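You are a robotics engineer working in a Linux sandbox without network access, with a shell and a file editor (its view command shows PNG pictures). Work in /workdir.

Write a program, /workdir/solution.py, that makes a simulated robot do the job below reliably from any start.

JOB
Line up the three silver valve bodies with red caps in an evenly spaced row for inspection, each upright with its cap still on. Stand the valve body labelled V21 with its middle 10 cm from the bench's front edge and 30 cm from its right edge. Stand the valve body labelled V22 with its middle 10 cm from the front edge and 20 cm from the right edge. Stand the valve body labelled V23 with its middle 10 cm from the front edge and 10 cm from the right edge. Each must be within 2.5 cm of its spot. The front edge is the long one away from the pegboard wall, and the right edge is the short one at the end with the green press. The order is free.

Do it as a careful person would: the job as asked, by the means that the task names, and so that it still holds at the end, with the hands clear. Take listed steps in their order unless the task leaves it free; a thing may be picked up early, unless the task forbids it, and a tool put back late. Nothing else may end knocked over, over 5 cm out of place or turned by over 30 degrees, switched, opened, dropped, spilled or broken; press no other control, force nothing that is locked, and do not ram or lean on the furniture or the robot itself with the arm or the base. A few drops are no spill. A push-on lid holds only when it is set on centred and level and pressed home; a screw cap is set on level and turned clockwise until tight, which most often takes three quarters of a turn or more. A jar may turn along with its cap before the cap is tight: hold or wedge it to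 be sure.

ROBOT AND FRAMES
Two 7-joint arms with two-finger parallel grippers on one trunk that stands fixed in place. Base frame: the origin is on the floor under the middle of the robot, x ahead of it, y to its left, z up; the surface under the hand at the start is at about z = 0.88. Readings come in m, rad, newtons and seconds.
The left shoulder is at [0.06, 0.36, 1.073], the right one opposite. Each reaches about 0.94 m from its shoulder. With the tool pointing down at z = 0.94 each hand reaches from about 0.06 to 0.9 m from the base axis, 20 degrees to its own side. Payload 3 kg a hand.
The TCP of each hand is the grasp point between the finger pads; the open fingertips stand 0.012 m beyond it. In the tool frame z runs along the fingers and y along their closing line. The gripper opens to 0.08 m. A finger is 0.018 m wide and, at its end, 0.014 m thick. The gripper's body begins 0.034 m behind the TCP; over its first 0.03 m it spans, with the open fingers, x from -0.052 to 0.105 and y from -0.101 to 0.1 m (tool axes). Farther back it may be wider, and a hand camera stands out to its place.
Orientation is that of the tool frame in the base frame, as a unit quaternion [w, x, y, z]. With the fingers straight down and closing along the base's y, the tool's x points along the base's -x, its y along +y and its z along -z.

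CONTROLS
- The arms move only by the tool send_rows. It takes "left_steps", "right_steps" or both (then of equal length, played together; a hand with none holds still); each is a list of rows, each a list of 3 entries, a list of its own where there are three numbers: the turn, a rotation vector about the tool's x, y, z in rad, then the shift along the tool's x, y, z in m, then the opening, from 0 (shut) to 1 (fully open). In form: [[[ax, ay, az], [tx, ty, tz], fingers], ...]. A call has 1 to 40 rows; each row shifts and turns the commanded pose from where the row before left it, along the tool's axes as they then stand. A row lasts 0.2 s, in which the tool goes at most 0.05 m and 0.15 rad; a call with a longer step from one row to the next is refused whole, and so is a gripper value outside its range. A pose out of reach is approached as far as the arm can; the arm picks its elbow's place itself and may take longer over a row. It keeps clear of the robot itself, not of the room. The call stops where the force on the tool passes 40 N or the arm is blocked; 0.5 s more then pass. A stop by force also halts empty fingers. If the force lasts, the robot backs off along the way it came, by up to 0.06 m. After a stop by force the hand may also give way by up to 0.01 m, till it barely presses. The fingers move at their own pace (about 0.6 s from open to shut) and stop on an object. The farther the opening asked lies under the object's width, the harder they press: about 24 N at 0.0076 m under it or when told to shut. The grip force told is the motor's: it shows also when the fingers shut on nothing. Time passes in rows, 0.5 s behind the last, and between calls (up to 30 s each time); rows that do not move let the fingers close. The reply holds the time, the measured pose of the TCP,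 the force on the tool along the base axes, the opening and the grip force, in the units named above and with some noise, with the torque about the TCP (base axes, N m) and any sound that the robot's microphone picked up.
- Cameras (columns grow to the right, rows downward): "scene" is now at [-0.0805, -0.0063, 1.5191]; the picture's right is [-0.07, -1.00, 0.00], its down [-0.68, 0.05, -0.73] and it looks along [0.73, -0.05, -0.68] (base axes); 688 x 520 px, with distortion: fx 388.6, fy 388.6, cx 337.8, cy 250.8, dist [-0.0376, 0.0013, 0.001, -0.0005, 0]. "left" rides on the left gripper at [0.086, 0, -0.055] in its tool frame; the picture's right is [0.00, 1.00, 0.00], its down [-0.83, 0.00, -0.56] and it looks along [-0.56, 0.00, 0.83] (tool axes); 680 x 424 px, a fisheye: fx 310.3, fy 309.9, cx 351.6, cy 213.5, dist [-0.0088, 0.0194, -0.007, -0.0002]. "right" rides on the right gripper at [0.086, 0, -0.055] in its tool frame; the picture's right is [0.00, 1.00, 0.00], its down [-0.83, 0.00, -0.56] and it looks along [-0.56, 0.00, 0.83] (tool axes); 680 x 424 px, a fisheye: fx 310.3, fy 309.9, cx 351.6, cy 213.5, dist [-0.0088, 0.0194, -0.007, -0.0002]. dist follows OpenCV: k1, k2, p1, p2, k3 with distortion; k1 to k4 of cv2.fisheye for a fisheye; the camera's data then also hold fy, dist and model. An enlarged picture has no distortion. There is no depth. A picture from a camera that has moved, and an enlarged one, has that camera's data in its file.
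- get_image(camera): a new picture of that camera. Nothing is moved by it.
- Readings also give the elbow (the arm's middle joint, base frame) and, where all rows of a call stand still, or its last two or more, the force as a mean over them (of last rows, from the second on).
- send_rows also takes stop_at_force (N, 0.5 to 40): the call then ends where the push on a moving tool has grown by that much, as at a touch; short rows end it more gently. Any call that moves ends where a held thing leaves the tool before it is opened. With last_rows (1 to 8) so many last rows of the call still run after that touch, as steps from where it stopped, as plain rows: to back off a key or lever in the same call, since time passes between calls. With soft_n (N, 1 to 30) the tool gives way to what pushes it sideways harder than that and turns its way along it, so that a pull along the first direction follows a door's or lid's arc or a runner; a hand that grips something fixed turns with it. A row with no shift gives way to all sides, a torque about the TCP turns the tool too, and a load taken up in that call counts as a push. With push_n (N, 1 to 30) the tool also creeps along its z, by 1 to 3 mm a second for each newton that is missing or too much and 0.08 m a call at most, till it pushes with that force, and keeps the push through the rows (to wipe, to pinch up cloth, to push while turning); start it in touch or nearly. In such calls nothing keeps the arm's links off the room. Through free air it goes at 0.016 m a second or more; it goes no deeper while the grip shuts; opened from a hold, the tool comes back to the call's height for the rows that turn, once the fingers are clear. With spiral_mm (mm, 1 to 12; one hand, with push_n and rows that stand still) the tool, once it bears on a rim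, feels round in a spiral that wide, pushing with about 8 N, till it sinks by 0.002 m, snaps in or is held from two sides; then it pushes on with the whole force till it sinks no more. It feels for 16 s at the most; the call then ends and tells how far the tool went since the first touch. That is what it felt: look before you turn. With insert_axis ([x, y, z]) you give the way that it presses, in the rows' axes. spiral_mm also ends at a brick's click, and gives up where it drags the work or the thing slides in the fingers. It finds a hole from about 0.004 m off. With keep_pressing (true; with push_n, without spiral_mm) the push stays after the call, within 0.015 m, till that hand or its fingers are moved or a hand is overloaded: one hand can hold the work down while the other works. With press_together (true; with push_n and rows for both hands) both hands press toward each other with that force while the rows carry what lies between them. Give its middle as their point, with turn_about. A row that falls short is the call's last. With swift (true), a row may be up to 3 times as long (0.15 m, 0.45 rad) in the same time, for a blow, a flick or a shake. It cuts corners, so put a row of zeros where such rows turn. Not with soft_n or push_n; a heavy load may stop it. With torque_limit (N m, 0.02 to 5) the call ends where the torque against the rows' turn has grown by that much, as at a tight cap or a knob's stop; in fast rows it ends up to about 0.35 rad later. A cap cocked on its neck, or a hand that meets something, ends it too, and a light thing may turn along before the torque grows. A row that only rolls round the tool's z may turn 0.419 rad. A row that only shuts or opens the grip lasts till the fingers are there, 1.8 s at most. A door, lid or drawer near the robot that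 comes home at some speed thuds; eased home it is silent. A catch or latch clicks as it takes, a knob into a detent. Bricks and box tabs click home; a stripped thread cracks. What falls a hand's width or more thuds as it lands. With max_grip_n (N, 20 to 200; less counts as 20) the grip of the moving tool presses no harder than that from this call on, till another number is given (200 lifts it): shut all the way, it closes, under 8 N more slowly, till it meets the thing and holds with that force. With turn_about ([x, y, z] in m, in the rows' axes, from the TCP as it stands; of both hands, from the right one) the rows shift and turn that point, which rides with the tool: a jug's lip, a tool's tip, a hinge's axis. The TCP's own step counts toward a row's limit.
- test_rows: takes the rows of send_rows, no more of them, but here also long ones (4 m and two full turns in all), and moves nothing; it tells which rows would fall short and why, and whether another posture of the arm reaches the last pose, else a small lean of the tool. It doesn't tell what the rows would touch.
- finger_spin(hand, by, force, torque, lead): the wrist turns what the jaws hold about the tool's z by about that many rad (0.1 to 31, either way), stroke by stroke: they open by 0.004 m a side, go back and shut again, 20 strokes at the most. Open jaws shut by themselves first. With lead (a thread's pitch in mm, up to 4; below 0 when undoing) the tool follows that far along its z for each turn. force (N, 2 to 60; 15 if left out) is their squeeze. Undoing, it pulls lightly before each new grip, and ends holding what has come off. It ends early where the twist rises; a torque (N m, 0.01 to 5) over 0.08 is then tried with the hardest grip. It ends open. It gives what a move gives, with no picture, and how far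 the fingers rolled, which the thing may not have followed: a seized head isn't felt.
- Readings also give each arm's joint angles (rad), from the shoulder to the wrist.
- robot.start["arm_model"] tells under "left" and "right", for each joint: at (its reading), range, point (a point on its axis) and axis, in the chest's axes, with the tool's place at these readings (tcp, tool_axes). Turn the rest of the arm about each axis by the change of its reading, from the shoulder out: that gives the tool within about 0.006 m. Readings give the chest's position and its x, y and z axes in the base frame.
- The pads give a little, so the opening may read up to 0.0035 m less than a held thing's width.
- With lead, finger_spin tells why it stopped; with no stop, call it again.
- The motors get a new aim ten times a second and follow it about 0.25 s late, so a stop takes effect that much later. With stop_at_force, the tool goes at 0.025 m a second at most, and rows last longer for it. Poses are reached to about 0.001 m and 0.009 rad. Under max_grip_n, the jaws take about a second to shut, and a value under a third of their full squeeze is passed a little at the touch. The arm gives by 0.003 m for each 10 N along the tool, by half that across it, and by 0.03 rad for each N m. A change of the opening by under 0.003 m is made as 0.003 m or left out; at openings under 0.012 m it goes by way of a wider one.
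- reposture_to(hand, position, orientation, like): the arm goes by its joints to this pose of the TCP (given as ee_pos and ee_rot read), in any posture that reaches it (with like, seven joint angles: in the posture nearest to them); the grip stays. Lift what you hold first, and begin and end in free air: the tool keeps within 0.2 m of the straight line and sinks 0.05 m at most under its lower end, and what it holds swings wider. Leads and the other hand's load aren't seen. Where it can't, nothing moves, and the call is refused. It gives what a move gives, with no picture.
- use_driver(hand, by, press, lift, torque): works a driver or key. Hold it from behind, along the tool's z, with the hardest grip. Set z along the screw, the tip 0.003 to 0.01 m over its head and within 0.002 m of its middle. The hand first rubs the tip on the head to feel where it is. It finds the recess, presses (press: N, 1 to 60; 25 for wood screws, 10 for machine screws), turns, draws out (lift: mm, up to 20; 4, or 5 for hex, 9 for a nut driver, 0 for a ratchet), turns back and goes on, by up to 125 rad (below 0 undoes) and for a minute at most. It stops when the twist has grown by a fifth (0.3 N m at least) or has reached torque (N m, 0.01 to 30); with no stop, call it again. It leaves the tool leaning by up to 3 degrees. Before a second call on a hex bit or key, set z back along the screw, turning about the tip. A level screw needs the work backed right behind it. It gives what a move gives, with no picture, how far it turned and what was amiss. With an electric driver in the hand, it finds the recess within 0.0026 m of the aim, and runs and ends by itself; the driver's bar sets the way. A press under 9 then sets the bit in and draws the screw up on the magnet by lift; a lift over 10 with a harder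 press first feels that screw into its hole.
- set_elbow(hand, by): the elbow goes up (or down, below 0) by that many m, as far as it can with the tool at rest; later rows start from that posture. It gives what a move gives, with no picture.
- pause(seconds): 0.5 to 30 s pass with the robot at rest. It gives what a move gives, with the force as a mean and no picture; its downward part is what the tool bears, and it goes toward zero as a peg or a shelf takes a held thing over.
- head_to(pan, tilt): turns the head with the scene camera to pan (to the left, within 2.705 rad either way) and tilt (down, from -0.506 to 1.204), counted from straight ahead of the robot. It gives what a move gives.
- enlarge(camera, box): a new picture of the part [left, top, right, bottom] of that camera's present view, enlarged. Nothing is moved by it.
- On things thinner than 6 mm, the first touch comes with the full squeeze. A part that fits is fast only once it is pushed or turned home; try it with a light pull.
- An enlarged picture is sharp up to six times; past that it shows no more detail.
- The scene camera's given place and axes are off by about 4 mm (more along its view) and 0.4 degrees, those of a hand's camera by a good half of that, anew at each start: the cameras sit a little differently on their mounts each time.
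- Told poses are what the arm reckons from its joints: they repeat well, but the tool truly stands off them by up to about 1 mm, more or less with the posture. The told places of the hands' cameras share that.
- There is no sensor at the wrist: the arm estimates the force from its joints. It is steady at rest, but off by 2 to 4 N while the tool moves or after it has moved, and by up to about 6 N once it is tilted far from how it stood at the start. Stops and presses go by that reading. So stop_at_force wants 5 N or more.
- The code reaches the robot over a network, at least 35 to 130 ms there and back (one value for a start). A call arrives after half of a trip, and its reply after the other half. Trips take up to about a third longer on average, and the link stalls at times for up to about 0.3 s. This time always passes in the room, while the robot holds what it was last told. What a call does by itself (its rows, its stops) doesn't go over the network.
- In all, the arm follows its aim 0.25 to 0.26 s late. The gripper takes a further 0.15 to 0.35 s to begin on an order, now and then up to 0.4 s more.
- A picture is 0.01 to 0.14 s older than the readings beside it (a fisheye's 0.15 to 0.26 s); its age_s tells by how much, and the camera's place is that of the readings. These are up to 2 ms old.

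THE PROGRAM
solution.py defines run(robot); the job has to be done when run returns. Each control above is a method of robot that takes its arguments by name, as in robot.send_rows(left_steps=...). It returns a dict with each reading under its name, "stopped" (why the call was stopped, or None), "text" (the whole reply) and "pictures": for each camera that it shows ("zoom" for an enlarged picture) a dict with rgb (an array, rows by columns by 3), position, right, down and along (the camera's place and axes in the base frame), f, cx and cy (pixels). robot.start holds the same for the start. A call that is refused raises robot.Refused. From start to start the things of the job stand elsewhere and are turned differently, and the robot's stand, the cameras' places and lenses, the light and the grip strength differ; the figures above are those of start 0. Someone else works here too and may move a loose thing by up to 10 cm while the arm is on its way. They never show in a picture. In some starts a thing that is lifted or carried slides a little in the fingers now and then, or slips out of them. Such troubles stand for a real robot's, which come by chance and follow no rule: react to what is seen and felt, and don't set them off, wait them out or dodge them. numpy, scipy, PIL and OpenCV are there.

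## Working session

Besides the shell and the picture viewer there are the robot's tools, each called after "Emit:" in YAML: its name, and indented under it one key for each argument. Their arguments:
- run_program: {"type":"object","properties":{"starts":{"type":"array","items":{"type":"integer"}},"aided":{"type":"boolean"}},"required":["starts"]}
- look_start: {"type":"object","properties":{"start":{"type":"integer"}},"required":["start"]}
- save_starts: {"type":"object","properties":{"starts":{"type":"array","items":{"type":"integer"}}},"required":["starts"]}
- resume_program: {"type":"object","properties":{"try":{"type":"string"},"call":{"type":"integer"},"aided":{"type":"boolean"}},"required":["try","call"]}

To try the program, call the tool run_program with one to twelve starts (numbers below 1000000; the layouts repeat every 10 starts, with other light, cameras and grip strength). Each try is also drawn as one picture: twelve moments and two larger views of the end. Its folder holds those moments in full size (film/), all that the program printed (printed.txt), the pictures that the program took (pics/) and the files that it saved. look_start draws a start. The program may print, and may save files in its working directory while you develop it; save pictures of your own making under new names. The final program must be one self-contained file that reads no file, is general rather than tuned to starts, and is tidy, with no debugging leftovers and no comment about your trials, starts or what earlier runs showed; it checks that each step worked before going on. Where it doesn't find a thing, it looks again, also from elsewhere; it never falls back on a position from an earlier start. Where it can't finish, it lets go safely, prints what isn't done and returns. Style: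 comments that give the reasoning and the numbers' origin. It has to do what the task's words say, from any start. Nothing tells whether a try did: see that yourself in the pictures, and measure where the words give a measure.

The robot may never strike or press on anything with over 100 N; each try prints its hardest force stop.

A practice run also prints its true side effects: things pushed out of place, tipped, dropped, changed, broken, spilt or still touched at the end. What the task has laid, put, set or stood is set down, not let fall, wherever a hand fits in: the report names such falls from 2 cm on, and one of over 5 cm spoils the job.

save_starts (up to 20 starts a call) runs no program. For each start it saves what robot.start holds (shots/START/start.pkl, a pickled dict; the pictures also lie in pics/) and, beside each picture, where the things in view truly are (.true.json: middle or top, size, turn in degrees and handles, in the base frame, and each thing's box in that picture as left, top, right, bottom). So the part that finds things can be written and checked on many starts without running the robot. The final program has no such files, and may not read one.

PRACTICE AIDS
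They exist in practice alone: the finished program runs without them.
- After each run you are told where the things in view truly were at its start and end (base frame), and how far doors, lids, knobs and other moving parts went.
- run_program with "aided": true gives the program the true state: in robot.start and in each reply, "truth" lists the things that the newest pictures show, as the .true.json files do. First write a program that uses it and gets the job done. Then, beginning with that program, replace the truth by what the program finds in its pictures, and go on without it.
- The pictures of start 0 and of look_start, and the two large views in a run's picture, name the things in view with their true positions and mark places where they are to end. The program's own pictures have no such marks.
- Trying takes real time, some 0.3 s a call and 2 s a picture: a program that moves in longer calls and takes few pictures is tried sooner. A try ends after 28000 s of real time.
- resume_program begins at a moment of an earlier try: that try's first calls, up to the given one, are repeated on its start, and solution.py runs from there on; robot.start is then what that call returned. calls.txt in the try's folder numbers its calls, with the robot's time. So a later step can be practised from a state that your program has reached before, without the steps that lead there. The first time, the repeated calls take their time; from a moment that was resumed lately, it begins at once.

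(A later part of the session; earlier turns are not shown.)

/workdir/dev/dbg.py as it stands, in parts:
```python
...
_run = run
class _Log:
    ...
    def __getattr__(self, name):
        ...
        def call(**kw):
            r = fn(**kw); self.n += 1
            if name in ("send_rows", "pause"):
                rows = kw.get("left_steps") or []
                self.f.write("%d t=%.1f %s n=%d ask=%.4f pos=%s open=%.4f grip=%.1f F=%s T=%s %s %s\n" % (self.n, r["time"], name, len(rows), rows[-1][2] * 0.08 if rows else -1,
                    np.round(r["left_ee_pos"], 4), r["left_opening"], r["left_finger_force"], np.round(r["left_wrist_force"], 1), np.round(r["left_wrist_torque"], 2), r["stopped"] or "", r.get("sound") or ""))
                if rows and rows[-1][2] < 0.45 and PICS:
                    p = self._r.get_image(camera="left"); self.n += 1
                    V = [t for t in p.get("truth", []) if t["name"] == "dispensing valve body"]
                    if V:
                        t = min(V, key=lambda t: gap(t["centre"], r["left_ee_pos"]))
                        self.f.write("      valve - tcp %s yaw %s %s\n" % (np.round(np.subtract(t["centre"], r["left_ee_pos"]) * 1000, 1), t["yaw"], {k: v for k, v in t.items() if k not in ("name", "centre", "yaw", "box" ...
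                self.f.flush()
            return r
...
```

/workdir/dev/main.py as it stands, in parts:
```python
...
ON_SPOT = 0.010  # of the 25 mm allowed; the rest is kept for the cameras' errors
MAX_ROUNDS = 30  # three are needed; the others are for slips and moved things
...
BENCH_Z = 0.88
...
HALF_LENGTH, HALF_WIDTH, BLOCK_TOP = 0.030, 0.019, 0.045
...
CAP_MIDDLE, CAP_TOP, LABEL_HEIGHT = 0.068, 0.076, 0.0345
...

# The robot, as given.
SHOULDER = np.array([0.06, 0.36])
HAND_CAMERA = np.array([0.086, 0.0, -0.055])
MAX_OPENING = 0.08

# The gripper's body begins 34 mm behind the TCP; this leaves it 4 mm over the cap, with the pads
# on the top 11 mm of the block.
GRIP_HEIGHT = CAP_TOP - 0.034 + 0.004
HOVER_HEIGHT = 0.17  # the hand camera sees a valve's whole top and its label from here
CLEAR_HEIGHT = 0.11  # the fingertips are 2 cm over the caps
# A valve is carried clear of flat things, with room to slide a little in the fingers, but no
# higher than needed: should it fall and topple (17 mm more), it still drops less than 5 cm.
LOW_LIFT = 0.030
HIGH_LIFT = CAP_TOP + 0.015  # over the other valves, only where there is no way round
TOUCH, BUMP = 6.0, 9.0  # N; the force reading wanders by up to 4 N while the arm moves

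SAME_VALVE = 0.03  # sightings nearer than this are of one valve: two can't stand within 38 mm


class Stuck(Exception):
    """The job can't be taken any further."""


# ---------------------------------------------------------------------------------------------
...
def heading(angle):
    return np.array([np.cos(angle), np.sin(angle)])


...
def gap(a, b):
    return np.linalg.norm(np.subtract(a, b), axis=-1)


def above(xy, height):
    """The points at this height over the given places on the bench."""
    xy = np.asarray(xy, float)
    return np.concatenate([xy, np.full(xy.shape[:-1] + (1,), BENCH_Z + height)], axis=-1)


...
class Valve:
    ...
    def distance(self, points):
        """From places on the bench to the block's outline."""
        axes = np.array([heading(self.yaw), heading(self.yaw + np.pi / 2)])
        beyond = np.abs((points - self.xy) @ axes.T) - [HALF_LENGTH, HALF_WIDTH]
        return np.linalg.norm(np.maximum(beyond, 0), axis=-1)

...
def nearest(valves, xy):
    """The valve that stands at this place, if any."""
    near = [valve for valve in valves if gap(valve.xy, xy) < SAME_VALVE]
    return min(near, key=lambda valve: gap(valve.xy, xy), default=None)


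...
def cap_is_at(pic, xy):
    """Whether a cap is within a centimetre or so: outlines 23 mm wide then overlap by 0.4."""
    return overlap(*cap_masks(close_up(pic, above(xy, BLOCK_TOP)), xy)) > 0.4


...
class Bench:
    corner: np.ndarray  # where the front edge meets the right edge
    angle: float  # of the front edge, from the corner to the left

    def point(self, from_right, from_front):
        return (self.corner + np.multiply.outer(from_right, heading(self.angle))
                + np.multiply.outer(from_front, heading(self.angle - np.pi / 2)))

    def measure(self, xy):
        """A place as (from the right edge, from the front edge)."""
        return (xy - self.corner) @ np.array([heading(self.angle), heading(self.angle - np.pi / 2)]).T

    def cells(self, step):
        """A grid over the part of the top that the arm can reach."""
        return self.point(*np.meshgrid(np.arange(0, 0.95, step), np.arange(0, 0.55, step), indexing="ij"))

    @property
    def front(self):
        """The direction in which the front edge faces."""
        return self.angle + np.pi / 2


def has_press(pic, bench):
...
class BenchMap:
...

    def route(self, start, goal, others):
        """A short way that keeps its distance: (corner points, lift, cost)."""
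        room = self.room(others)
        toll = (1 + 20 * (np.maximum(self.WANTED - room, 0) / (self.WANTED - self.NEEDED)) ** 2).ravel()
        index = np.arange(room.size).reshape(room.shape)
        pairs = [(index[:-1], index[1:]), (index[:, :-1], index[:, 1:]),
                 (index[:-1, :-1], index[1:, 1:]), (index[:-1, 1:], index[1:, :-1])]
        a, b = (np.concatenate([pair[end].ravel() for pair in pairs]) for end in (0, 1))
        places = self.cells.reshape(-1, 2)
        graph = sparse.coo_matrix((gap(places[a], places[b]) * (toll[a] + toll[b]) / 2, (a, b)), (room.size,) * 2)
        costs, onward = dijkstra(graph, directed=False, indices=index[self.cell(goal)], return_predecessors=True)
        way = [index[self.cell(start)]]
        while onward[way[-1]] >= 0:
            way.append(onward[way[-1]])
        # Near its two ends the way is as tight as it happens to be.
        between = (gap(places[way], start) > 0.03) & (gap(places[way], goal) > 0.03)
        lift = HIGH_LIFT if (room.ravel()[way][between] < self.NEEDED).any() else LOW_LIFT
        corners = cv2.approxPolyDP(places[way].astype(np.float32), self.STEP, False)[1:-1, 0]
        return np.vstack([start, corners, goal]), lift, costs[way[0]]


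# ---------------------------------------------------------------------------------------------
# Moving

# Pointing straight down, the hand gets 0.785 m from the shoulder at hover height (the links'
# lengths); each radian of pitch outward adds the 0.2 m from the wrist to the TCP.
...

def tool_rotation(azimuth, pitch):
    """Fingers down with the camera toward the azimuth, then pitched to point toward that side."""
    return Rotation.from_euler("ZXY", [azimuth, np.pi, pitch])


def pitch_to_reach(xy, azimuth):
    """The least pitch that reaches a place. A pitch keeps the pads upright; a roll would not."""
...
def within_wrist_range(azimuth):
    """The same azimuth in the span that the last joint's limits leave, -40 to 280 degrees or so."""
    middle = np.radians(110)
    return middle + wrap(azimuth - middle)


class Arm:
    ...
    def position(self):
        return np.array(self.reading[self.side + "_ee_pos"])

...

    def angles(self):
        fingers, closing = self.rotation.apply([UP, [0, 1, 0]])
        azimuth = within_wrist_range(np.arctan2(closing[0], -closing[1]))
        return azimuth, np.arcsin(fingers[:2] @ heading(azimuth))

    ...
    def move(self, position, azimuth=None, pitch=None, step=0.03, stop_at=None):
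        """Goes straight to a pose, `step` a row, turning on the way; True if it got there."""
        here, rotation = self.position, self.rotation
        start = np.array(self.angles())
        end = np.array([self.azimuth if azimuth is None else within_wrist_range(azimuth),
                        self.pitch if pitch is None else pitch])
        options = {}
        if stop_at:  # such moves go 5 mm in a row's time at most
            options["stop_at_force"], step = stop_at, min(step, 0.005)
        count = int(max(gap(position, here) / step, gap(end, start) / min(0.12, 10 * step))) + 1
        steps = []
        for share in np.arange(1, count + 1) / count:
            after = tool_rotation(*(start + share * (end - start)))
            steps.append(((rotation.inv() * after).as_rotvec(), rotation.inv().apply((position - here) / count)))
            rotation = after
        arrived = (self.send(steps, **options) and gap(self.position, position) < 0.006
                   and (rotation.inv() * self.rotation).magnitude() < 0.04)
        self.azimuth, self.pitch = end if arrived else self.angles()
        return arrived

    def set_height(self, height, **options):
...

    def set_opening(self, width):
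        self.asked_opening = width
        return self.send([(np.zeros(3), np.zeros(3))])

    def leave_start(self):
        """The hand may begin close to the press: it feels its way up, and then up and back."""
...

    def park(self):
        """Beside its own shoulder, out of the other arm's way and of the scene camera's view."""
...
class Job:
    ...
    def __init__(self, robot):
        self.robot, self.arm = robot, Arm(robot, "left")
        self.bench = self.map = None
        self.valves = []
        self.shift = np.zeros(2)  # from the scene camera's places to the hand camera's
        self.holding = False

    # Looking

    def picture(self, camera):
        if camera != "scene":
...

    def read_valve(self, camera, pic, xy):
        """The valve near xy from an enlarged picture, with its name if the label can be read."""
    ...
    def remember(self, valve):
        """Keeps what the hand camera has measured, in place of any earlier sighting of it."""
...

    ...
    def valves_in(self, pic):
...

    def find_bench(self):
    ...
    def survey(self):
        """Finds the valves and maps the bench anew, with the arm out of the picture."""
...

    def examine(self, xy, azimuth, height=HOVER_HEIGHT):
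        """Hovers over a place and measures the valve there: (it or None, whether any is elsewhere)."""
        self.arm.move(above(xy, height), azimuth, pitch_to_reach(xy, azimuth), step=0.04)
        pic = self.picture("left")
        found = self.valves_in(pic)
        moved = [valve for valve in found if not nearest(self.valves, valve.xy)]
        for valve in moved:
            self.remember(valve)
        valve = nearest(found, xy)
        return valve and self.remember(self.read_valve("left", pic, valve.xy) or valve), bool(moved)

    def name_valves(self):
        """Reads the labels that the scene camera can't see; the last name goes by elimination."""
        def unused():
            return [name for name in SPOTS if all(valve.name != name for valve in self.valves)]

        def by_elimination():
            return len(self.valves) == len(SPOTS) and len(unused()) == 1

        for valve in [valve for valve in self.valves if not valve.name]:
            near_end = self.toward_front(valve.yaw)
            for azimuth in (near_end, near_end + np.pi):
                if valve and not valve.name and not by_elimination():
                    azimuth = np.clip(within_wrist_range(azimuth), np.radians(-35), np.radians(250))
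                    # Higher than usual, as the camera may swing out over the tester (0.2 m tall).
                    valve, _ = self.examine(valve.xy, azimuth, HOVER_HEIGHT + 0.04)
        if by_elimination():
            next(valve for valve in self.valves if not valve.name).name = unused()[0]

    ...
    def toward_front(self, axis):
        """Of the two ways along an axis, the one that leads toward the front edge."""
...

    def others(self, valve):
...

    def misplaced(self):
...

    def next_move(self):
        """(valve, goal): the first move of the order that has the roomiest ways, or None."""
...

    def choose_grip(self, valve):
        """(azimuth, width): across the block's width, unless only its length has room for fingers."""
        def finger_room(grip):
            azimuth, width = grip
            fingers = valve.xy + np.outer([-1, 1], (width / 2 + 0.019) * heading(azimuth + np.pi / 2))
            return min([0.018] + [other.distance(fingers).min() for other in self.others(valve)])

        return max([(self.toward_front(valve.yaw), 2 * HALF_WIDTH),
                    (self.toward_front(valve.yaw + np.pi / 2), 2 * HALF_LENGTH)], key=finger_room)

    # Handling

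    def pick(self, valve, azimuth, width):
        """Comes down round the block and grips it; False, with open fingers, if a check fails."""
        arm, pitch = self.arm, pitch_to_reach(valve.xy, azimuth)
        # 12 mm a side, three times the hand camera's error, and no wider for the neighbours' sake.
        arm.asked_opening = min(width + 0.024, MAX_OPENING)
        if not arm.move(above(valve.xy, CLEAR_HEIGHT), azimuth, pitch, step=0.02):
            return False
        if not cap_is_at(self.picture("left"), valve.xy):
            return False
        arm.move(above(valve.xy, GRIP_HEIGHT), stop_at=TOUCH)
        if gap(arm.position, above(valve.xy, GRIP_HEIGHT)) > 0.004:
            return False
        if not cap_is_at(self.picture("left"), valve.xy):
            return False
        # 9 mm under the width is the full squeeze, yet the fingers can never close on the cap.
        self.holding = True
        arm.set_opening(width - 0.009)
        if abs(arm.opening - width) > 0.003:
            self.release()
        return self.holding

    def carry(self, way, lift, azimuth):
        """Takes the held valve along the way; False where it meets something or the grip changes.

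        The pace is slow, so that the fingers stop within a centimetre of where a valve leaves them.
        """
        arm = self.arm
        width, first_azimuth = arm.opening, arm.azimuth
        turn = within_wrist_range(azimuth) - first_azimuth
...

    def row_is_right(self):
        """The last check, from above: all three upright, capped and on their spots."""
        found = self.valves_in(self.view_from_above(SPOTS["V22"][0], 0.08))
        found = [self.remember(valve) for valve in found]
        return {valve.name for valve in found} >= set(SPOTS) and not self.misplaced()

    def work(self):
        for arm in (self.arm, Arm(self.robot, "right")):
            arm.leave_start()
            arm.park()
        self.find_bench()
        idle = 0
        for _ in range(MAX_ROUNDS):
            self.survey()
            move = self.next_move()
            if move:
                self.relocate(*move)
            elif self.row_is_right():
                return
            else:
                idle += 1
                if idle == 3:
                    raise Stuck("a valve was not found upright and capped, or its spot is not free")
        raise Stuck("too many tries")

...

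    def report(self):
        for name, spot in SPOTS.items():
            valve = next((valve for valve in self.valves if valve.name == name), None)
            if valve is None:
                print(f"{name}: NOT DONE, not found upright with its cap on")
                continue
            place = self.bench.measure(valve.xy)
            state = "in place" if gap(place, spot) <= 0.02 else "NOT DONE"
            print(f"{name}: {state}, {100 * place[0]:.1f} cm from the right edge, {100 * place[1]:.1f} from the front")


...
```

View /workdir/dev/a.png

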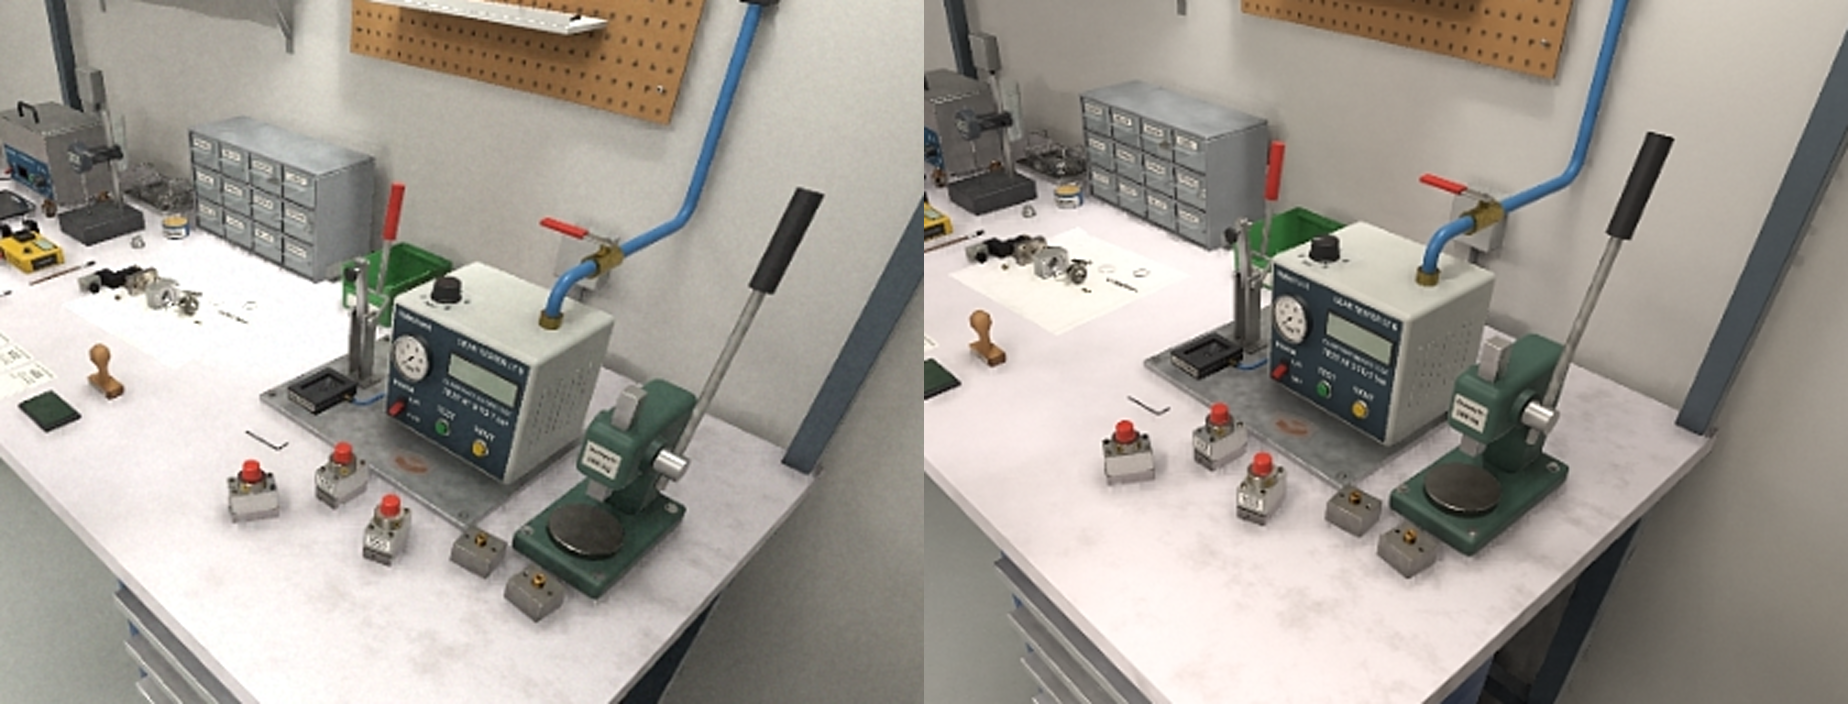

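```bash
cd /workdir && python3 - <<'EOF'
s=open('dev/main.py').read()
def sub(a,b,cnt=1):
    global s
    assert s.count(a)>=1,a
    s=s.replace(a,b) if cnt==0 else s.replace(a,b,cnt)
def between(a,b,new):
    global s
    i=s.index(a); j=s.index(b,i)
    s=s[:i]+new+s[j:]

between('# The robot, as given.','SAME_VALVE =','''# The robot, as given.
SHOULDER = np.array([0.06, 0.36])
HAND_CAMERA = np.array([0.086, 0.0, -0.055])
MAX_OPENING = 0.08
# Pointing straight down, the hand gets this far from the shoulder at every height used (from the
# links' lengths); each radian of pitch outward adds the 0.2 m from the wrist to the TCP.
REACH, REACH_PER_PITCH, MAX_PITCH = 0.775, 0.2, 0.35

# The gripper's body begins 34 mm behind the TCP; this leaves it 4 mm over the cap, with the pads
# on the top 11 mm of the block.
GRIP_HEIGHT = CAP_TOP - 0.034 + 0.004
CLEAR_HEIGHT = 0.11  # the fingertips are 2 cm over the caps
HOVER_HEIGHT = 0.21  # the gripper's body is over the leak tester; lower down it feels its way
# A valve is carried clear of flat things, with room to slide a little in the fingers, but no
# higher than needed: should it fall and topple (17 mm more), it still drops less than 5 cm.
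LOW_LIFT = 0.030
HIGH_LIFT = CAP_TOP + 0.015  # over the other valves, only where there is no way round
# The grip is checked after each leg of a carry. A valve that has dropped out stands with its cap
# between the fingers; one leg tilts it by 22 degrees at most, and it only topples at 36.
LEG = 0.03
TOUCH, BUMP = 6.0, 9.0  # N; the force reading wanders by up to 4 N while the arm moves

''')
between('# Pointing straight down, the hand gets 0.785','def tool_rotation','')
sub('''# Moving

def tool_rotation''','''# Moving

def tool_rotation''')
sub('''    def route(self, start, goal, others):
        """A short way that keeps its distance: (corner points, lift, cost)."""''','''    def route(self, start, goal, others):
        """A short way that keeps its distance: (points along it, lift, cost)."""''')
sub('''        corners = cv2.approxPolyDP(places[way].astype(np.float32), self.STEP, False)[1:-1, 0]
        return np.vstack([start, corners, goal]), lift, costs[way[0]]
''','''        return np.vstack([start, places[way[1:-1]], goal]), lift, costs[way[0]]


def leg_ends(way):
    """Evenly spaced stops along a way, a leg apart at most, without its start."""
    lengths = np.concatenate([[0], np.cumsum(gap(way[1:], way[:-1]))])
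    stops = np.linspace(0, lengths[-1], int(lengths[-1] / LEG) + 2)[1:]
    return np.column_stack([np.interp(stops, lengths, coordinate) for coordinate in way.T])
''')
sub('''    @property
    def rotation(self):''','''    @property
    def height(self):
        return self.position[2] - BENCH_Z

    @property
    def rotation(self):''')
sub('''    def angles(self):''','''    @property
    def squeeze(self):
        return self.reading[self.side + "_finger_force"]

    def angles(self):''')
between('''        count = int(max(gap(position, here) / step''','''        arrived = (''','''        roll = (tool_rotation(*start).inv() * rotation).as_rotvec()  # taken out on the way
        turn = gap(end, start) + np.linalg.norm(roll)
        count = int(max(gap(position, here) / step, turn / min(0.12, 10 * step))) + 1
        steps = []
        for share in np.arange(1, count + 1) / count:
            after = tool_rotation(*(start + share * (end - start))) * Rotation.from_rotvec((1 - share) * roll)
            steps.append(((rotation.inv() * after).as_rotvec(), rotation.inv().apply((position - here) / count)))
            rotation = after
''')
sub('''        self.holding = False

    # Looking''','''        self.holding = False
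        self.misses = 0  # failed grips in a row

    # Looking''')
between('    def examine(self','    def name_valves','''    def examine(self, xy, azimuth):
        """Hovers by a place and measures the valve there: (it or None, whether any has moved)."""
        place = xy + 0.03 * heading(azimuth)  # stood off, the camera has the label at 20 degrees
        self.arm.move(above(place, HOVER_HEIGHT), azimuth, pitch_to_reach(place, azimuth), step=0.04)
        pic = self.picture("left")
        # Twice as far as a valve may have been moved; beyond that the view is too flat to measure.
        found = [valve for valve in self.valves_in(pic) if gap(valve.xy, xy) < 0.2]
        moved = [valve for valve in found if not nearest(self.valves, valve.xy)]
        for valve in moved:
            self.remember(valve)
        valve = nearest(found, xy)
        return valve and self.remember(self.read_valve("left", pic, valve.xy) or valve), bool(moved)

''')
sub('''                    # Higher than usual, as the camera may swing out over the tester (0.2 m tall).
                    valve, _ = self.examine(valve.xy, azimuth, HOVER_HEIGHT + 0.04)''','''                    valve, _ = self.examine(valve.xy, azimuth)''')
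between('    def choose_grip','    def row_is_right','''    def choose_grip(self, valve):
        """(azimuth, width): across the block's width, unless only its length has room for fingers."""
        def finger_room(grip):
            azimuth, width = grip
            fingers = valve.xy + np.outer([-1, 1], (width / 2 + 0.019) * heading(azimuth + np.pi / 2))
            return min([0.018] + [other.distance(fingers).min() for other in self.others(valve)])

        grips = [(self.toward_front(valve.yaw), 2 * HALF_WIDTH),
                 (self.toward_front(valve.yaw + np.pi / 2), 2 * HALF_LENGTH)]
        # After two misses something unseen is likely in the fingers' way: the other grip has a turn.
        return sorted(grips, key=finger_room, reverse=True)[self.misses // 2 % 2]

    # Handling

    def pick(self, valve, azimuth, width):
        """Comes down round the block and grips it; False, with open fingers, if a check fails."""
        arm, pitch = self.arm, pitch_to_reach(valve.xy, azimuth)
        # 12 mm a side, three times the hand camera's error, and no wider for the neighbours' sake.
        arm.asked_opening = min(width + 0.024, MAX_OPENING)
        for height, force in ((CLEAR_HEIGHT, BUMP), (GRIP_HEIGHT, TOUCH)):
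            arm.move(above(valve.xy, height), azimuth, pitch, stop_at=force)
            if gap(arm.position, above(valve.xy, height)) > 0.004:
                return False
            if not cap_is_at(self.picture("left"), valve.xy):
                return False
        # 9 mm under the width is the full squeeze, yet the fingers can never close on the cap.
        self.holding = True
        arm.set_opening(width - 0.009)
        if abs(arm.opening - width) > 0.003:
            self.release()
        return self.holding

    def carry(self, way, lift, azimuth):
        """Takes the held valve along the way; False where it meets something or the grip changes."""
        arm, height, stops = self.arm, GRIP_HEIGHT + lift, leg_ends(way)
        width, squeeze = arm.opening, arm.squeeze
        azimuths = np.linspace(arm.azimuth, within_wrist_range(azimuth), len(stops) + 1)[1:]
        if not arm.set_height(height, step=0.005):
            return False
        for xy, turned in zip(stops, azimuths):
            # Where it slides off the block, the fingers close onto the boss, which is 2 mm narrower.
            if abs(arm.opening - width) > 0.0012 or arm.squeeze < squeeze / 2:
                return False
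            if not arm.move(above(xy, height), turned, stop_at=BUMP):
                return False
        return True

    def set_down(self):
        """Lowers the hand till the valve stands; False if it met something higher than the bench."""
        arm = self.arm
        for _ in range(4):
            if arm.opening < arm.asked_opening + 0.003:  # nothing is between the fingers
                return True
            before = arm.height
            arm.set_height(GRIP_HEIGHT - 0.004, stop_at=TOUCH)
            # An early touch may be noise: it counts once it is felt twice at the same height.
            if arm.height < GRIP_HEIGHT + 0.003 or arm.height > before - 0.002:
                break
        # A valve that has slid down to its boss meets the bench up to 25 mm early.
        return arm.height < GRIP_HEIGHT + 0.026

    def release(self):
        self.arm.set_opening(min(self.arm.opening + 0.026, MAX_OPENING))
        self.holding = False

    def relocate(self, valve, goal):
        """One try at standing a valve on the goal. Whatever comes of it, the hand ends over it."""
        arm, name = self.arm, valve.name
        valve, moved = self.examine(valve.xy, self.choose_grip(valve)[0])
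        if moved or not valve or valve.name != name:
            print(f"{name}: things are not as they were seen; looking again")
            return
        if gap(valve.xy, goal) <= ON_SPOT:
            return
        azimuth, width = self.choose_grip(valve)
        way, lift, _ = self.map.route(valve.xy, goal, self.others(valve))
        if not self.pick(valve, azimuth, width):
            print(f"{name}: no good grip; looking again")
            self.misses += 1
            arm.rise()
            return
        self.misses = 0
        # It ends square to the row, with the end that faced the front most facing it fully.
        if not self.carry(way, lift, azimuth + self.bench.front - self.toward_front(valve.yaw)):
            print(f"{name}: it slipped or met something on the way")
        if not self.set_down():
            print(f"{name}: something is under it; taking it back")
            self.carry(np.array([arm.position[:2], way[0]]), HIGH_LIFT, azimuth)
            self.set_down()
        self.release()
        valve.xy, valve.by_hand = arm.position[:2], False
        arm.rise()
        self.examine(valve.xy, arm.azimuth)

''')
sub('''    def set_opening(self, width):''','''    def rise(self):
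        """Straight up to where the hand can travel."""
        if self.height < HOVER_HEIGHT - 0.01:
            self.set_height(HOVER_HEIGHT, step=0.02)

    def set_opening(self, width):''')
between('        idle = 0\n','    def report','''        checked, failed_checks = False, 0
        for _ in range(MAX_ROUNDS):
            self.survey()
            move = self.next_move()
            if move:
                self.relocate(*move)
                checked = False
            elif checked:  # and with the arms parked since, nothing has changed
                return
            else:
                checked = self.row_is_right()
                failed_checks += not checked
                if failed_checks == 4:
                    raise Stuck("a valve was not found upright and capped, or its spot is not free")
        raise Stuck("too many tries")

    def let_go(self):
        """Leaves nothing in the hand, and the hand clear of the bench."""
        if self.holding:
            self.set_down()
            self.release()
        self.arm.rise()

''')
open('dev/main.py','w').write(s)
EOF
python3 -c "
import sys; sys.path.insert(0,'dev'); import main, numpy as np
print(main.leg_ends(np.array([[0,0],[0.05,0],[0.05,0.05]])), main.leg_ends(np.array([[0,0.],[0,0]])))"; sed -n '/^# Moving/,/^def pitch_to/p' dev/main.py
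```

```text
[[0.025 0.   ]
 [0.05  0.   ]
 [0.05  0.025]
 [0.05  0.05 ]] [[0. 0.]]
# Moving

def tool_rotation(azimuth, pitch):
    """Fingers down with the camera toward the azimuth, then pitched to point toward that side."""
    return Rotation.from_euler("ZXY", [azimuth, np.pi, pitch])


def pitch_to_reach(xy, azimuth):
```

```bash
cd /workdir && cat > dev/scen.py <<'EOF'


# ---- development scenarios ----
def put(job, name, place, turn, relative=False):
    """Stands a valve at bench coordinates (or shifted by them), its azimuth at front + turn."""
    goal = None
    for _ in range(8):
        job.survey()
        valve = next(v for v in job.valves if v.name == name)
        valve, _ = job.examine(valve.xy, job.choose_grip(valve)[0])
        if valve is None: continue
        if goal is None:
            goal = job.bench.point(*(job.bench.measure(valve.xy) * relative + np.array(place)))
        az, w = job.choose_grip(valve)
        way, lift, _ = job.map.route(valve.xy, goal, job.others(valve))
        if gap(goal, SHOULDER) > REACH:
            keep = globals()["pitch_to_reach"]; globals()["pitch_to_reach"] = lambda xy, a: keep(goal, job.bench.front + turn)
            ok = job.pick(valve, az, w); globals()["pitch_to_reach"] = keep
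        else:
            ok = job.pick(valve, az, w)
        if not ok:
            job.arm.rise(); continue
        ok = job.carry(way, lift, job.bench.front + turn)
        job.set_down(); job.release(); valve.xy, valve.by_hand = job.arm.position[:2], False
        job.arm.rise(); job.examine(valve.xy, job.arm.azimuth)
        if ok: return

def prelude(robot):
    job = Job(robot)
    for arm in (job.arm, Arm(robot, "right")):
        arm.leave_start(); arm.park()
    job.find_bench()
    return job

def restart(robot, job):
    job.arm.park(); robot.start = robot.pause(seconds=0.5); print("--- set up at t=%.0f" % robot.start["time"])
    Arm.leave_start = lambda self: None

R = np.radians
def swap(robot):
    job = prelude(robot)
    put(job, "V21", (0.21, 0.10), 0.3); put(job, "V22", (0.11, 0.11), -0.4); put(job, "V23", (0.29, 0.09), 0.0)
    restart(robot, job); _run(robot)

def hidden(robot):
    job = prelude(robot)
    put(job, "V21", (0, -0.02), R(-165), True); put(job, "V23", (0, -0.02), R(-160), True); put(job, "V22", (0, 0), R(-85), True)
    restart(robot, job); _run(robot)

def crowded(robot):
    job = prelude(robot)
    put(job, "V21", (0.25, 0.12), R(90)); put(job, "V22", (0.34, 0.16), R(0))
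    put(job, "V23", tuple(job.bench.measure(SHOULDER + 0.83 * heading(R(-15)))), R(10))
    restart(robot, job); _run(robot)

def mover(robot):
    count = [0]; look = Job.picture; busy = [False]
    def picture(self, camera):
        pic = look(self, camera)
        if busy[0] or camera != "left" or self.map is None or self.holding: return pic
        h = self.arm.height; target = min(self.valves, key=lambda v: gap(v.xy, self.arm.position[:2]))
        plan = None
        if count[0] == 0 and abs(h - HOVER_HEIGHT) < 0.01: plan = (target.name, (0.0, -0.05), 0.4)
        elif count[0] == 1 and abs(h - CLEAR_HEIGHT) < 0.01: plan = (target.name, (0.03, -0.01), -0.3)
        elif count[0] == 2 and abs(h - CLEAR_HEIGHT) < 0.01: plan = (target.name, (0.0, -0.035), 0.0)
        elif count[0] == 3 and abs(h - CLEAR_HEIGHT) < 0.01 and len(self.misplaced()) == 1:
            plan = (next(v.name for v in self.valves if v is not target), (0.03, 0.09), 0.5)
        if plan:
            busy[0] = True; count[0] += 1; print("--- someone moves", plan[0], plan[1])
            pose = self.arm.position, self.arm.azimuth, self.arm.pitch; asked = self.arm.asked_opening
            other = Job(robot); other.bench, other.valves, other.shift = self.bench, [replace(v) for v in self.valves], self.shift
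            other.arm = self.arm; self.arm.rise()
            put(other, plan[0], plan[1], plan[2], True)
            self.arm.asked_opening = asked
            self.arm.move(above(pose[0][:2], HOVER_HEIGHT), pose[1], pose[2]); self.arm.move(*pose); busy[0] = False
        return pic
    Job.picture = picture
    _run(robot)

def run(robot):
    k = CHOICE[min(CHOICE, key=lambda p: gap(p, robot.start["left_ee_pos"][:2]))]
    print("scenario", k.__name__); k(_Log(robot))
EOF
python3 - <<'EOF'
import pickle
for s in range(20):
    d=pickle.load(open(f'/workdir/shots/{s}/start.pkl','rb')); print(s,[round(x,4) for x in d['left_ee_pos'][:2]],end='; ')
EOF
```

```text
0 [0.5467, 0.2316]; 1 [0.6035, 0.3148]; 2 [0.611, 0.3323]; 3 [0.5444, 0.23]; 4 [0.4855, 0.2248]; 5 [0.6079, 0.2917]; 6 [0.5908, 0.2427]; 7 [0.5424, 0.1549]; 8 [0.5718, 0.3353]; 9 [0.5057, 0.2716]; 10 [0.6117, 0.2781]; 11 [0.5778, 0.3617]; 12 [0.4768, 0.2081]; 13 [0.549, 0.2943]; 14 [0.5303, 0.363]; 15 [0.4819, 0.2016]; 16 [0.659, 0.1979]; 17 [0.5828, 0.2153]; 18 [0.6, 0.3581]; 19 [0.5724, 0.2939]; 
```

```bash
cd /workdir && cat dev/main.py dev/dbg.py dev/scen.py > solution.py && cat >> solution.py <<'EOF'
PICS = False
CHOICE = {(0.5467, 0.2316): swap, (0.6035, 0.3148): hidden, (0.611, 0.3323): crowded, (0.5444, 0.23): mover}
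EOF
```

```text
(no output)
```

Emit:
run_program:
  starts: [0,1,2,3]
  aided: true

```text
start 0: the program ran to its end; ended at 406 s after 266 calls; force stops 0; side effects: none; picture: runs/009_start0/film.png
truly, at the start (base frame, m): dispensing valve body middle [0.618, 0.011, 0.916], turned -115.0 degrees; workbench top top [1.188, 0.438, 0.88], turned -135.0 degrees; dispensing valve body middle [0.675, 0.181, 0.916], turned -165.0 degrees; dispensing valve body middle [0.717, 0.068, 0.916], turned -135.0 degrees; press ram middle [0.619, -0.272, 1.043], slid to 0.0 (shut 0.0, open 0.026); press lever middle [0.621, -0.352, 1.164], turned to -0.0 degrees (shut 0.0, open 105.0); dust cap middle [0.675, 0.18, 0.948], turned -165.0 degrees; bronze bush middle [0.537, -0.156, 0.912], slid to 0.0 (shut 0.0, open 0.01); stem guide block middle [0.537, -0.156, 0.895], turned -141.0 degrees; bronze bush middle [0.601, -0.099, 0.912], slid to 0.0 (shut 0.0, open 0.01); stem guide block middle [0.601, -0.099, 0.895], turned -127.0 degrees; vent button middle [0.754, -0.159, 0.932], slid to -0.0 (shut 0.0, open 0.003); dust cap middle [0.619, 0.011, 0.948], turned -115.0 degrees; dust cap middle [0.718, 0.067, 0.948], turned -135.0 degrees; test button middle [0.799, -0.113, 0.932], slid to -0.0 (shut 0.0, open 0.003); pressure regulator knob middle [0.881, -0.106, 1.094], turned to 0.0 degrees (shut 0.0, open 270.0)
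truly, at the end (base frame, m): dispensing valve body middle [0.496, 0.073, 0.916], turned -135.0 degrees; workbench top top [1.188, 0.438, 0.88], turned -135.0 degrees; dispensing valve body middle [0.425, 0.003, 0.916], turned -135.0 degrees; dispensing valve body middle [0.354, -0.067, 0.916], turned -135.0 degrees
truly, parts that move: press ram slides from 0 (shut) to 26 (open) mm: 0 at the start, 0 to 0 on the way, 0 at the end; press lever turns from 0 (shut) to 105 (open) degrees: -0 at the start, -0 to -0 on the way, -0 at the end; bronze bush slides from 0 (shut) to 10 (open) mm: 0 at the start, 0 to 0 on the way, 0 at the end; vent button slides from 0 (shut) to 3 (open) mm: -0 at the start, -0 to -0 on the way, -0 at the end; test button slides from 0 (shut) to 3 (open) mm: -0 at the start, -0 to -0 on the way, -0 at the end; pressure regulator knob turns from 0 (shut) to 270 (open) degrees: 0 at the start, 0 to 0 on the way, 0 at the end; tester power switch turns from -25 (shut) to 25 (open) degrees: -25 at the start, -25 to -25 on the way, -25 at the end; top tool cabinet drawer slides from 0 (shut) to 475 (open) mm: 0 at the start, 0 to 0 on the way, 0 at the end
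scenario swap
--- set up at t=197
V21: in place, 30.2 cm from the right edge, 9.9 from the front
V22: in place, 20.2 cm from the right edge, 10.0 from the front
V23: in place, 10.3 cm from the right edge, 9.8 from the front

start 1: the program ran to its end; ended at 382 s after 239 calls; force stops 0; side effects: none; picture: runs/009_start1/film.png
truly, at the start (base frame, m): dispensing valve body middle [0.65, 0.0, 0.916], turned -115.0 degrees; workbench top top [1.223, 0.474, 0.88], turned -135.0 degrees; dispensing valve body middle [0.707, 0.17, 0.916], turned -165.0 degrees; dispensing valve body middle [0.749, 0.057, 0.916], turned -135.0 degrees; press ram middle [0.654, -0.237, 1.043], slid to 0.0 (shut 0.0, open 0.026); press lever middle [0.656, -0.317, 1.164], turned to -0.0 degrees (shut 0.0, open 105.0); bronze bush middle [0.569, -0.166, 0.912], slid to 0.0 (shut 0.0, open 0.01); dust cap middle [0.707, 0.17, 0.948], turned -165.0 degrees; stem guide block middle [0.569, -0.166, 0.895], turned -141.0 degrees; bronze bush middle [0.633, -0.11, 0.912], slid to 0.0 (shut 0.0, open 0.01); stem guide block middle [0.633, -0.11, 0.895], turned -127.0 degrees; dust cap middle [0.651, 0.0, 0.948], turned -115.0 degrees; vent button middle [0.789, -0.123, 0.932], slid to -0.0 (shut 0.0, open 0.003); dust cap middle [0.75, 0.057, 0.948], turned -135.0 degrees; hex key middle [0.866, 0.166, 0.881], turned -130.0 degrees; test button middle [0.835, -0.078, 0.932], slid to -0.0 (shut 0.0, open 0.003)
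truly, at the end (base frame, m): dispensing valve body middle [0.529, 0.103, 0.916], turned 44.0 degrees; workbench top top [1.223, 0.474, 0.88], turned -135.0 degrees; dispensing valve body middle [0.457, 0.033, 0.916], turned -135.0 degrees; dispensing valve body middle [0.385, -0.038, 0.916], turned 45.0 degrees
truly, parts that move: press ram slides from 0 (shut) to 26 (open) mm: 0 at the start, 0 to 0 on the way, 0 at the end; press lever turns from 0 (shut) to 105 (open) degrees: -0 at the start, -0 to -0 on the way, -0 at the end; bronze bush slides from 0 (shut) to 10 (open) mm: 0 at the start, 0 to 0 on the way, 0 at the end; vent button slides from 0 (shut) to 3 (open) mm: -0 at the start, -0 to -0 on the way, -0 at the end; test button slides from 0 (shut) to 3 (open) mm: -0 at the start, -0 to -0 on the way, -0 at the end; pressure regulator knob turns from 0 (shut) to 270 (open) degrees: 0 at the start, 0 to 0 on the way, 0 at the end; tester power switch turns from -25 (shut) to 25 (open) degrees: -25 at the start, -25 to -25 on the way, -25 at the end; clamp pad slides from 0 (shut) to 3 (open) mm: -0 at the start, -0 to -0 on the way, -0 at the end
scenario hidden
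--- set up at t=172
V21: in place, 29.9 cm from the right edge, 10.1 from the front
V22: in place, 19.7 cm from the right edge, 10.1 from the front
V23: in place, 9.6 cm from the right edge, 9.9 from the front

start 2: the program ran to its end; ended at 424 s after 283 calls; force stops 0; side effects: none; picture: runs/009_start2/film.png
truly, at the start (base frame, m): dispensing valve body middle [0.628, -0.05, 0.916], turned -115.0 degrees; workbench top top [1.259, 0.438, 0.88], turned -135.0 degrees; dispensing valve body middle [0.685, 0.12, 0.916], turned -165.0 degrees; dispensing valve body middle [0.727, 0.007, 0.916], turned -135.0 degrees; press ram middle [0.689, -0.272, 1.043], slid to 0.0 (shut 0.0, open 0.026); press lever middle [0.692, -0.352, 1.164], turned to -0.0 degrees (shut 0.0, open 105.0); bronze bush middle [0.547, -0.216, 0.912], slid to 0.0 (shut 0.0, open 0.01); stem guide block middle [0.547, -0.216, 0.895], turned -141.0 degrees; bronze bush middle [0.611, -0.16, 0.912], slid to 0.0 (shut 0.0, open 0.01); stem guide block middle [0.611, -0.16, 0.895], turned -127.0 degrees; dust cap middle [0.629, -0.05, 0.948], turned -115.0 degrees; dust cap middle [0.685, 0.12, 0.948], turned -165.0 degrees; vent button middle [0.825, -0.159, 0.932], slid to -0.0 (shut 0.0, open 0.003); dust cap middle [0.728, 0.006, 0.948], turned -135.0 degrees; test button middle [0.87, -0.113, 0.932], slid to -0.0 (shut 0.0, open 0.003); pressure regulator knob middle [0.952, -0.106, 1.094], turned to 0.0 degrees (shut 0.0, open 270.0)
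truly, at the end (base frame, m): dispensing valve body middle [0.566, 0.072, 0.916], turned 45.0 degrees; workbench top top [1.259, 0.438, 0.88], turned -135.0 degrees; dispensing valve body middle [0.495, 0.002, 0.916], turned -135.0 degrees; dispensing valve body middle [0.423, -0.069, 0.916], turned -135.0 degrees
truly, parts that move: press ram slides from 0 (shut) to 26 (open) mm: 0 at the start, 0 to 0 on the way, 0 at the end; press lever turns from 0 (shut) to 105 (open) degrees: -0 at the start, -0 to -0 on the way, -0 at the end; bronze bush slides from 0 (shut) to 10 (open) mm: 0 at the start, 0 to 0 on the way, 0 at the end; vent button slides from 0 (shut) to 3 (open) mm: -0 at the start, -0 to -0 on the way, -0 at the end; test button slides from 0 (shut) to 3 (open) mm: -0 at the start, -0 to -0 on the way, -0 at the end; pressure regulator knob turns from 0 (shut) to 270 (open) degrees: 0 at the start, 0 to 0 on the way, 0 at the end; air valve lever turns from 0 (shut) to 90 (open) degrees: 0 at the start, 0 to 0 on the way, 0 at the end; tester power switch turns from -25 (shut) to 25 (open) degrees: -25 at the start, -25 to -25 on the way, -25 at the end
scenario crowded
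--- set up at t=164
V23: it slipped or met something on the way
V21: in place, 30.0 cm from the right edge, 9.8 from the front
V22: in place, 20.1 cm from the right edge, 9.9 from the front
V23: in place, 10.0 cm from the right edge, 9.9 from the front

start 3: the program ran to its end; ended at 498 s after 329 calls; force stops 0; side effects: none; picture: runs/009_start3/film.png
truly, at the start (base frame, m): dispensing valve body middle [0.617, 0.01, 0.916], turned -115.0 degrees; workbench top top [1.153, 0.403, 0.88], turned -135.0 degrees; dispensing valve body middle [0.674, 0.18, 0.916], turned -165.0 degrees; dispensing valve body middle [0.716, 0.066, 0.916], turned -135.0 degrees; press ram middle [0.583, -0.307, 1.043], slid to 0.0 (shut 0.0, open 0.026); press lever middle [0.586, -0.388, 1.164], turned to -0.0 degrees (shut 0.0, open 105.0); dust cap middle [0.674, 0.179, 0.948], turned -165.0 degrees; bronze bush middle [0.536, -0.157, 0.912], slid to 0.0 (shut 0.0, open 0.01); stem guide block middle [0.536, -0.157, 0.895], turned -141.0 degrees; bronze bush middle [0.6, -0.1, 0.912], slid to 0.0 (shut 0.0, open 0.01); dust cap middle [0.617, 0.009, 0.948], turned -115.0 degrees; stem guide block middle [0.6, -0.1, 0.895], turned -127.0 degrees; dust cap middle [0.716, 0.066, 0.948], turned -135.0 degrees; vent button middle [0.719, -0.194, 0.932], slid to -0.0 (shut 0.0, open 0.003); test button middle [0.764, -0.149, 0.932], slid to -0.0 (shut 0.0, open 0.003); pressure regulator knob middle [0.846, -0.141, 1.094], turned to 0.0 degrees (shut 0.0, open 270.0)
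truly, at the end (base frame, m): dispensing valve body middle [0.456, 0.034, 0.916], turned -135.0 degrees; workbench top top [1.153, 0.403, 0.88], turned -135.0 degrees; dispensing valve body middle [0.385, -0.038, 0.916], turned -134.0 degrees; dispensing valve body middle [0.314, -0.108, 0.916], turned -135.0 degrees; press lever middle [0.586, -0.388, 1.164], turned to -0.0 degrees (shut 0.0, open 105.0)
truly, parts that move: press ram slides from 0 (shut) to 26 (open) mm: 0 at the start, 0 to 0 on the way, 0 at the end; press lever turns from 0 (shut) to 105 (open) degrees: -0 at the start, -0 to -0 on the way, -0 at the end; bronze bush slides from 0 (shut) to 10 (open) mm: 0 at the start, 0 to 0 on the way, 0 at the end; vent button slides from 0 (shut) to 3 (open) mm: -0 at the start, -0 to -0 on the way, -0 at the end; test button slides from 0 (shut) to 3 (open) mm: -0 at the start, -0 to -0 on the way, -0 at the end; pressure regulator knob turns from 0 (shut) to 270 (open) degrees: 0 at the start, 0 to 0 on the way, 0 at the end; tester power switch turns from -25 (shut) to 25 (open) degrees: -25 at the start, -25 to -25 on the way, -25 at the end; clamp pad slides from 0 (shut) to 3 (open) mm: -0 at the start, -0 to -0 on the way, -0 at the end
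scenario mover
--- someone moves V22 (0.0, -0.05)
--- someone moves V22 (0.03, -0.01)
V22: no good grip; looking again
--- someone moves V23 (0.0, -0.035)
--- someone moves V23 (0.03, 0.09)
V21: in place, 30.0 cm from the right edge, 10.0 from the front
V22: in place, 19.9 cm from the right edge, 10.1 from the front
V23: in place, 9.8 cm from the right edge, 10.0 from the front
```

```bash
cd /workdir && cat > dev/lg.py <<'EOF'
import sys,re,numpy as np
a,b=int(sys.argv[2]),int(sys.argv[3])
for l in open(sys.argv[1]):
    m=re.match(r'(\d+) t=([\d.]+) (\w+) n=(\d+) ask=([-\d.]+) pos=\[(.*?)\] open=([\d.]+) grip=([-\d.]+) F=\[(.*?)\] T=\[(.*?)\] (.*)',l)
    if m and a<=int(m[1])<=b and m[3]!='pause':
        print(m[1],'n'+m[4],' '.join('%.3f'%float(x) for x in m[6].split()),'o',m[7],'g',m[8],'F',' '.join(m[9].split()),m[11].replace('(left hand): ','')[:55])
EOF
grep -n "ask=0.0290" runs/009_start3/log.txt | grep " n=1 " | cut -c1-100; echo; grep "ask=0.0290\|ask=0.0510" runs/009_start2/log.txt | grep " n=1 \|stopped" | cut -c1-210
```

```text
20:38 t=69.6 send_rows n=1 ask=0.0290 pos=[0.6741 0.1775 0.9265] open=0.0378 grip=39.0 F=[0.4 2.4 0.
41:72 t=120.8 send_rows n=1 ask=0.0290 pos=[0.6364 0.2136 0.9254] open=0.0378 grip=39.2 F=[-2.9  4.2
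66:116 t=184.8 send_rows n=1 ask=0.0290 pos=[0.7165 0.0644 0.9263] open=0.0378 grip=39.6 F=[1.1 0.3 
79:132 t=206.9 send_rows n=1 ask=0.0290 pos=[0.7168 0.0646 0.9264] open=0.0378 grip=39.5 F=[0.6 0.8 
111:174 t=272.9 send_rows n=1 ask=0.0290 pos=[ 0.2909 -0.0833  0.9259] open=0.0378 grip=39.5 F=[2.1 
127:201 t=310.1 send_rows n=1 ask=0.0290 pos=[0.6504 0.2412 0.9255] open=0.0378 grip=39.6 F=[1.  1.8
160:253 t=390.5 send_rows n=1 ask=0.0290 pos=[ 0.3151 -0.1121  0.9251] open=0.0378 grip=40.1 F=[-0.6
175:271 t=418.1 send_rows n=1 ask=0.0290 pos=[0.6176 0.0082 0.9258] open=0.0378 grip=39.3 F=[3.7 0. 
195:302 t=463.1 send_rows n=1 ask=0.0290 pos=[ 0.3988 -0.1535  0.9262] open=0.0378 grip=39.7 F=[2.  

29 t=56.3 send_rows n=1 ask=0.0290 pos=[ 0.6296 -0.0491  0.9257] open=0.0378 grip=32.2 F=[ 0.6 -0.8  2. ] T=[0.11 0.03 0.  ]  
35 t=68.6 send_rows n=7 ask=0.0290 pos=[0.5449 0.0224 0.9256] open=0.0378 grip=31.9 F=[-1.2 -0.5 -2.2] T=[ 0.14 -0.12 -0.13] stopped in row 7 (left hand): the force on the tool changed by as much as was asked; 
58 t=96.7 send_rows n=1 ask=0.0290 pos=[0.6857 0.1198 0.9254] open=0.0378 grip=32.4 F=[0.8 0.8 2.1] T=[ 0.    0.05 -0.09]  
63 t=106.2 send_rows n=7 ask=0.0290 pos=[0.6372 0.0569 0.9253] open=0.0378 grip=32.3 F=[-2.4  0.9  0.2] T=[-0.13 -0.28 -0.17] stopped in row 7 (left hand): the force on the tool changed by as much as was asked;
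86 t=134.9 send_rows n=1 ask=0.0290 pos=[0.729  0.0061 0.9257] open=0.0378 grip=32.6 F=[-0.4  0.9 -0.1] T=[-0.19 -0.06 -0.1 ]  
95 t=151.7 send_rows n=7 ask=0.0290 pos=[0.8622 0.1453 0.9281] open=0.0378 grip=32.4 F=[-0.4  1.  -1.4] T=[-0.22 -0.13 -0.28] stopped in row 7 (left hand): the force on the tool changed by as much as was asked;
128 t=203.3 send_rows n=1 ask=0.0290 pos=[0.8632 0.1451 0.9273] open=0.0378 grip=32.3 F=[0.8 0.  1.4] T=[-0.03  0.02 -0.16]  
140 t=225.1 send_rows n=6 ask=0.0290 pos=[ 0.6346 -0.0524  0.9553] open=0.0290 grip=0.0 F=[-0.5 -1.   0.6] T=[ 0.19 -0.17 -0.07] stopped in row 6 (left hand): the held thing left the tool; the commanded pose is
163 t=253.7 send_rows n=1 ask=0.0290 pos=[ 0.6426 -0.0596  0.9262] open=0.0378 grip=32.5 F=[-1.3  1.1  1.9] T=[-0.15 -0.01 -0.08]  
174 t=273.3 send_rows n=7 ask=0.0290 pos=[ 0.424  -0.0703  0.9267] open=0.0378 grip=32.2 F=[-1.   0.5  0.3] T=[-0.04 -0.13 -0.08] stopped in row 7 (left hand): the force on the tool changed by as much as was as
197 t=303.7 send_rows n=1 ask=0.0290 pos=[0.6376 0.0582 0.9256] open=0.0378 grip=32.4 F=[-0.5 -0.7  0.5] T=[ 0.12  0.   -0.1 ]  
200 t=309.6 send_rows n=7 ask=0.0290 pos=[0.6646 0.0576 0.9257] open=0.0378 grip=32.6 F=[-0.6  1.  -0.5] T=[-0.05 -0.08 -0.1 ] stopped in row 7 (left hand): the force on the tool changed by as much as was asked
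223 t=338.6 send_rows n=1 ask=0.0290 pos=[0.5436 0.0207 0.9262] open=0.0378 grip=32.2 F=[-1.4  0.1  1.2] T=[-0.14 -0.08 -0.17]  
227 t=350.0 send_rows n=7 ask=0.0290 pos=[0.5666 0.0715 0.9264] open=0.0378 grip=32.5 F=[-1.  -0.6 -0.1] T=[-0.01 -0.07 -0.11] stopped in row 7 (left hand): the force on the tool changed by as much as was asked
250 t=379.5 send_rows n=1 ask=0.0290 pos=[0.666  0.0565 0.925 ] open=0.0378 grip=33.3 F=[-0.7  0.6  0.7] T=[-0.18 -0.06 -0.13]  
261 t=399.3 send_rows n=7 ask=0.0290 pos=[0.4959 0.0011 0.931 ] open=0.0378 grip=31.8 F=[-1.   1.3 -1.1] T=[-0.16 -0.15 -0.09] stopped in row 7 (left hand): the force on the tool changed by as much as was asked
262 t=400.3 send_rows n=2 ask=0.0290 pos=[0.4959 0.001  0.9311] open=0.0378 grip=31.8 F=[-1.1  1.1 -1.5] T=[-0.23  0.   -0.07] stopped in row 2 (left hand): the force on the tool changed by as much as was asked
```

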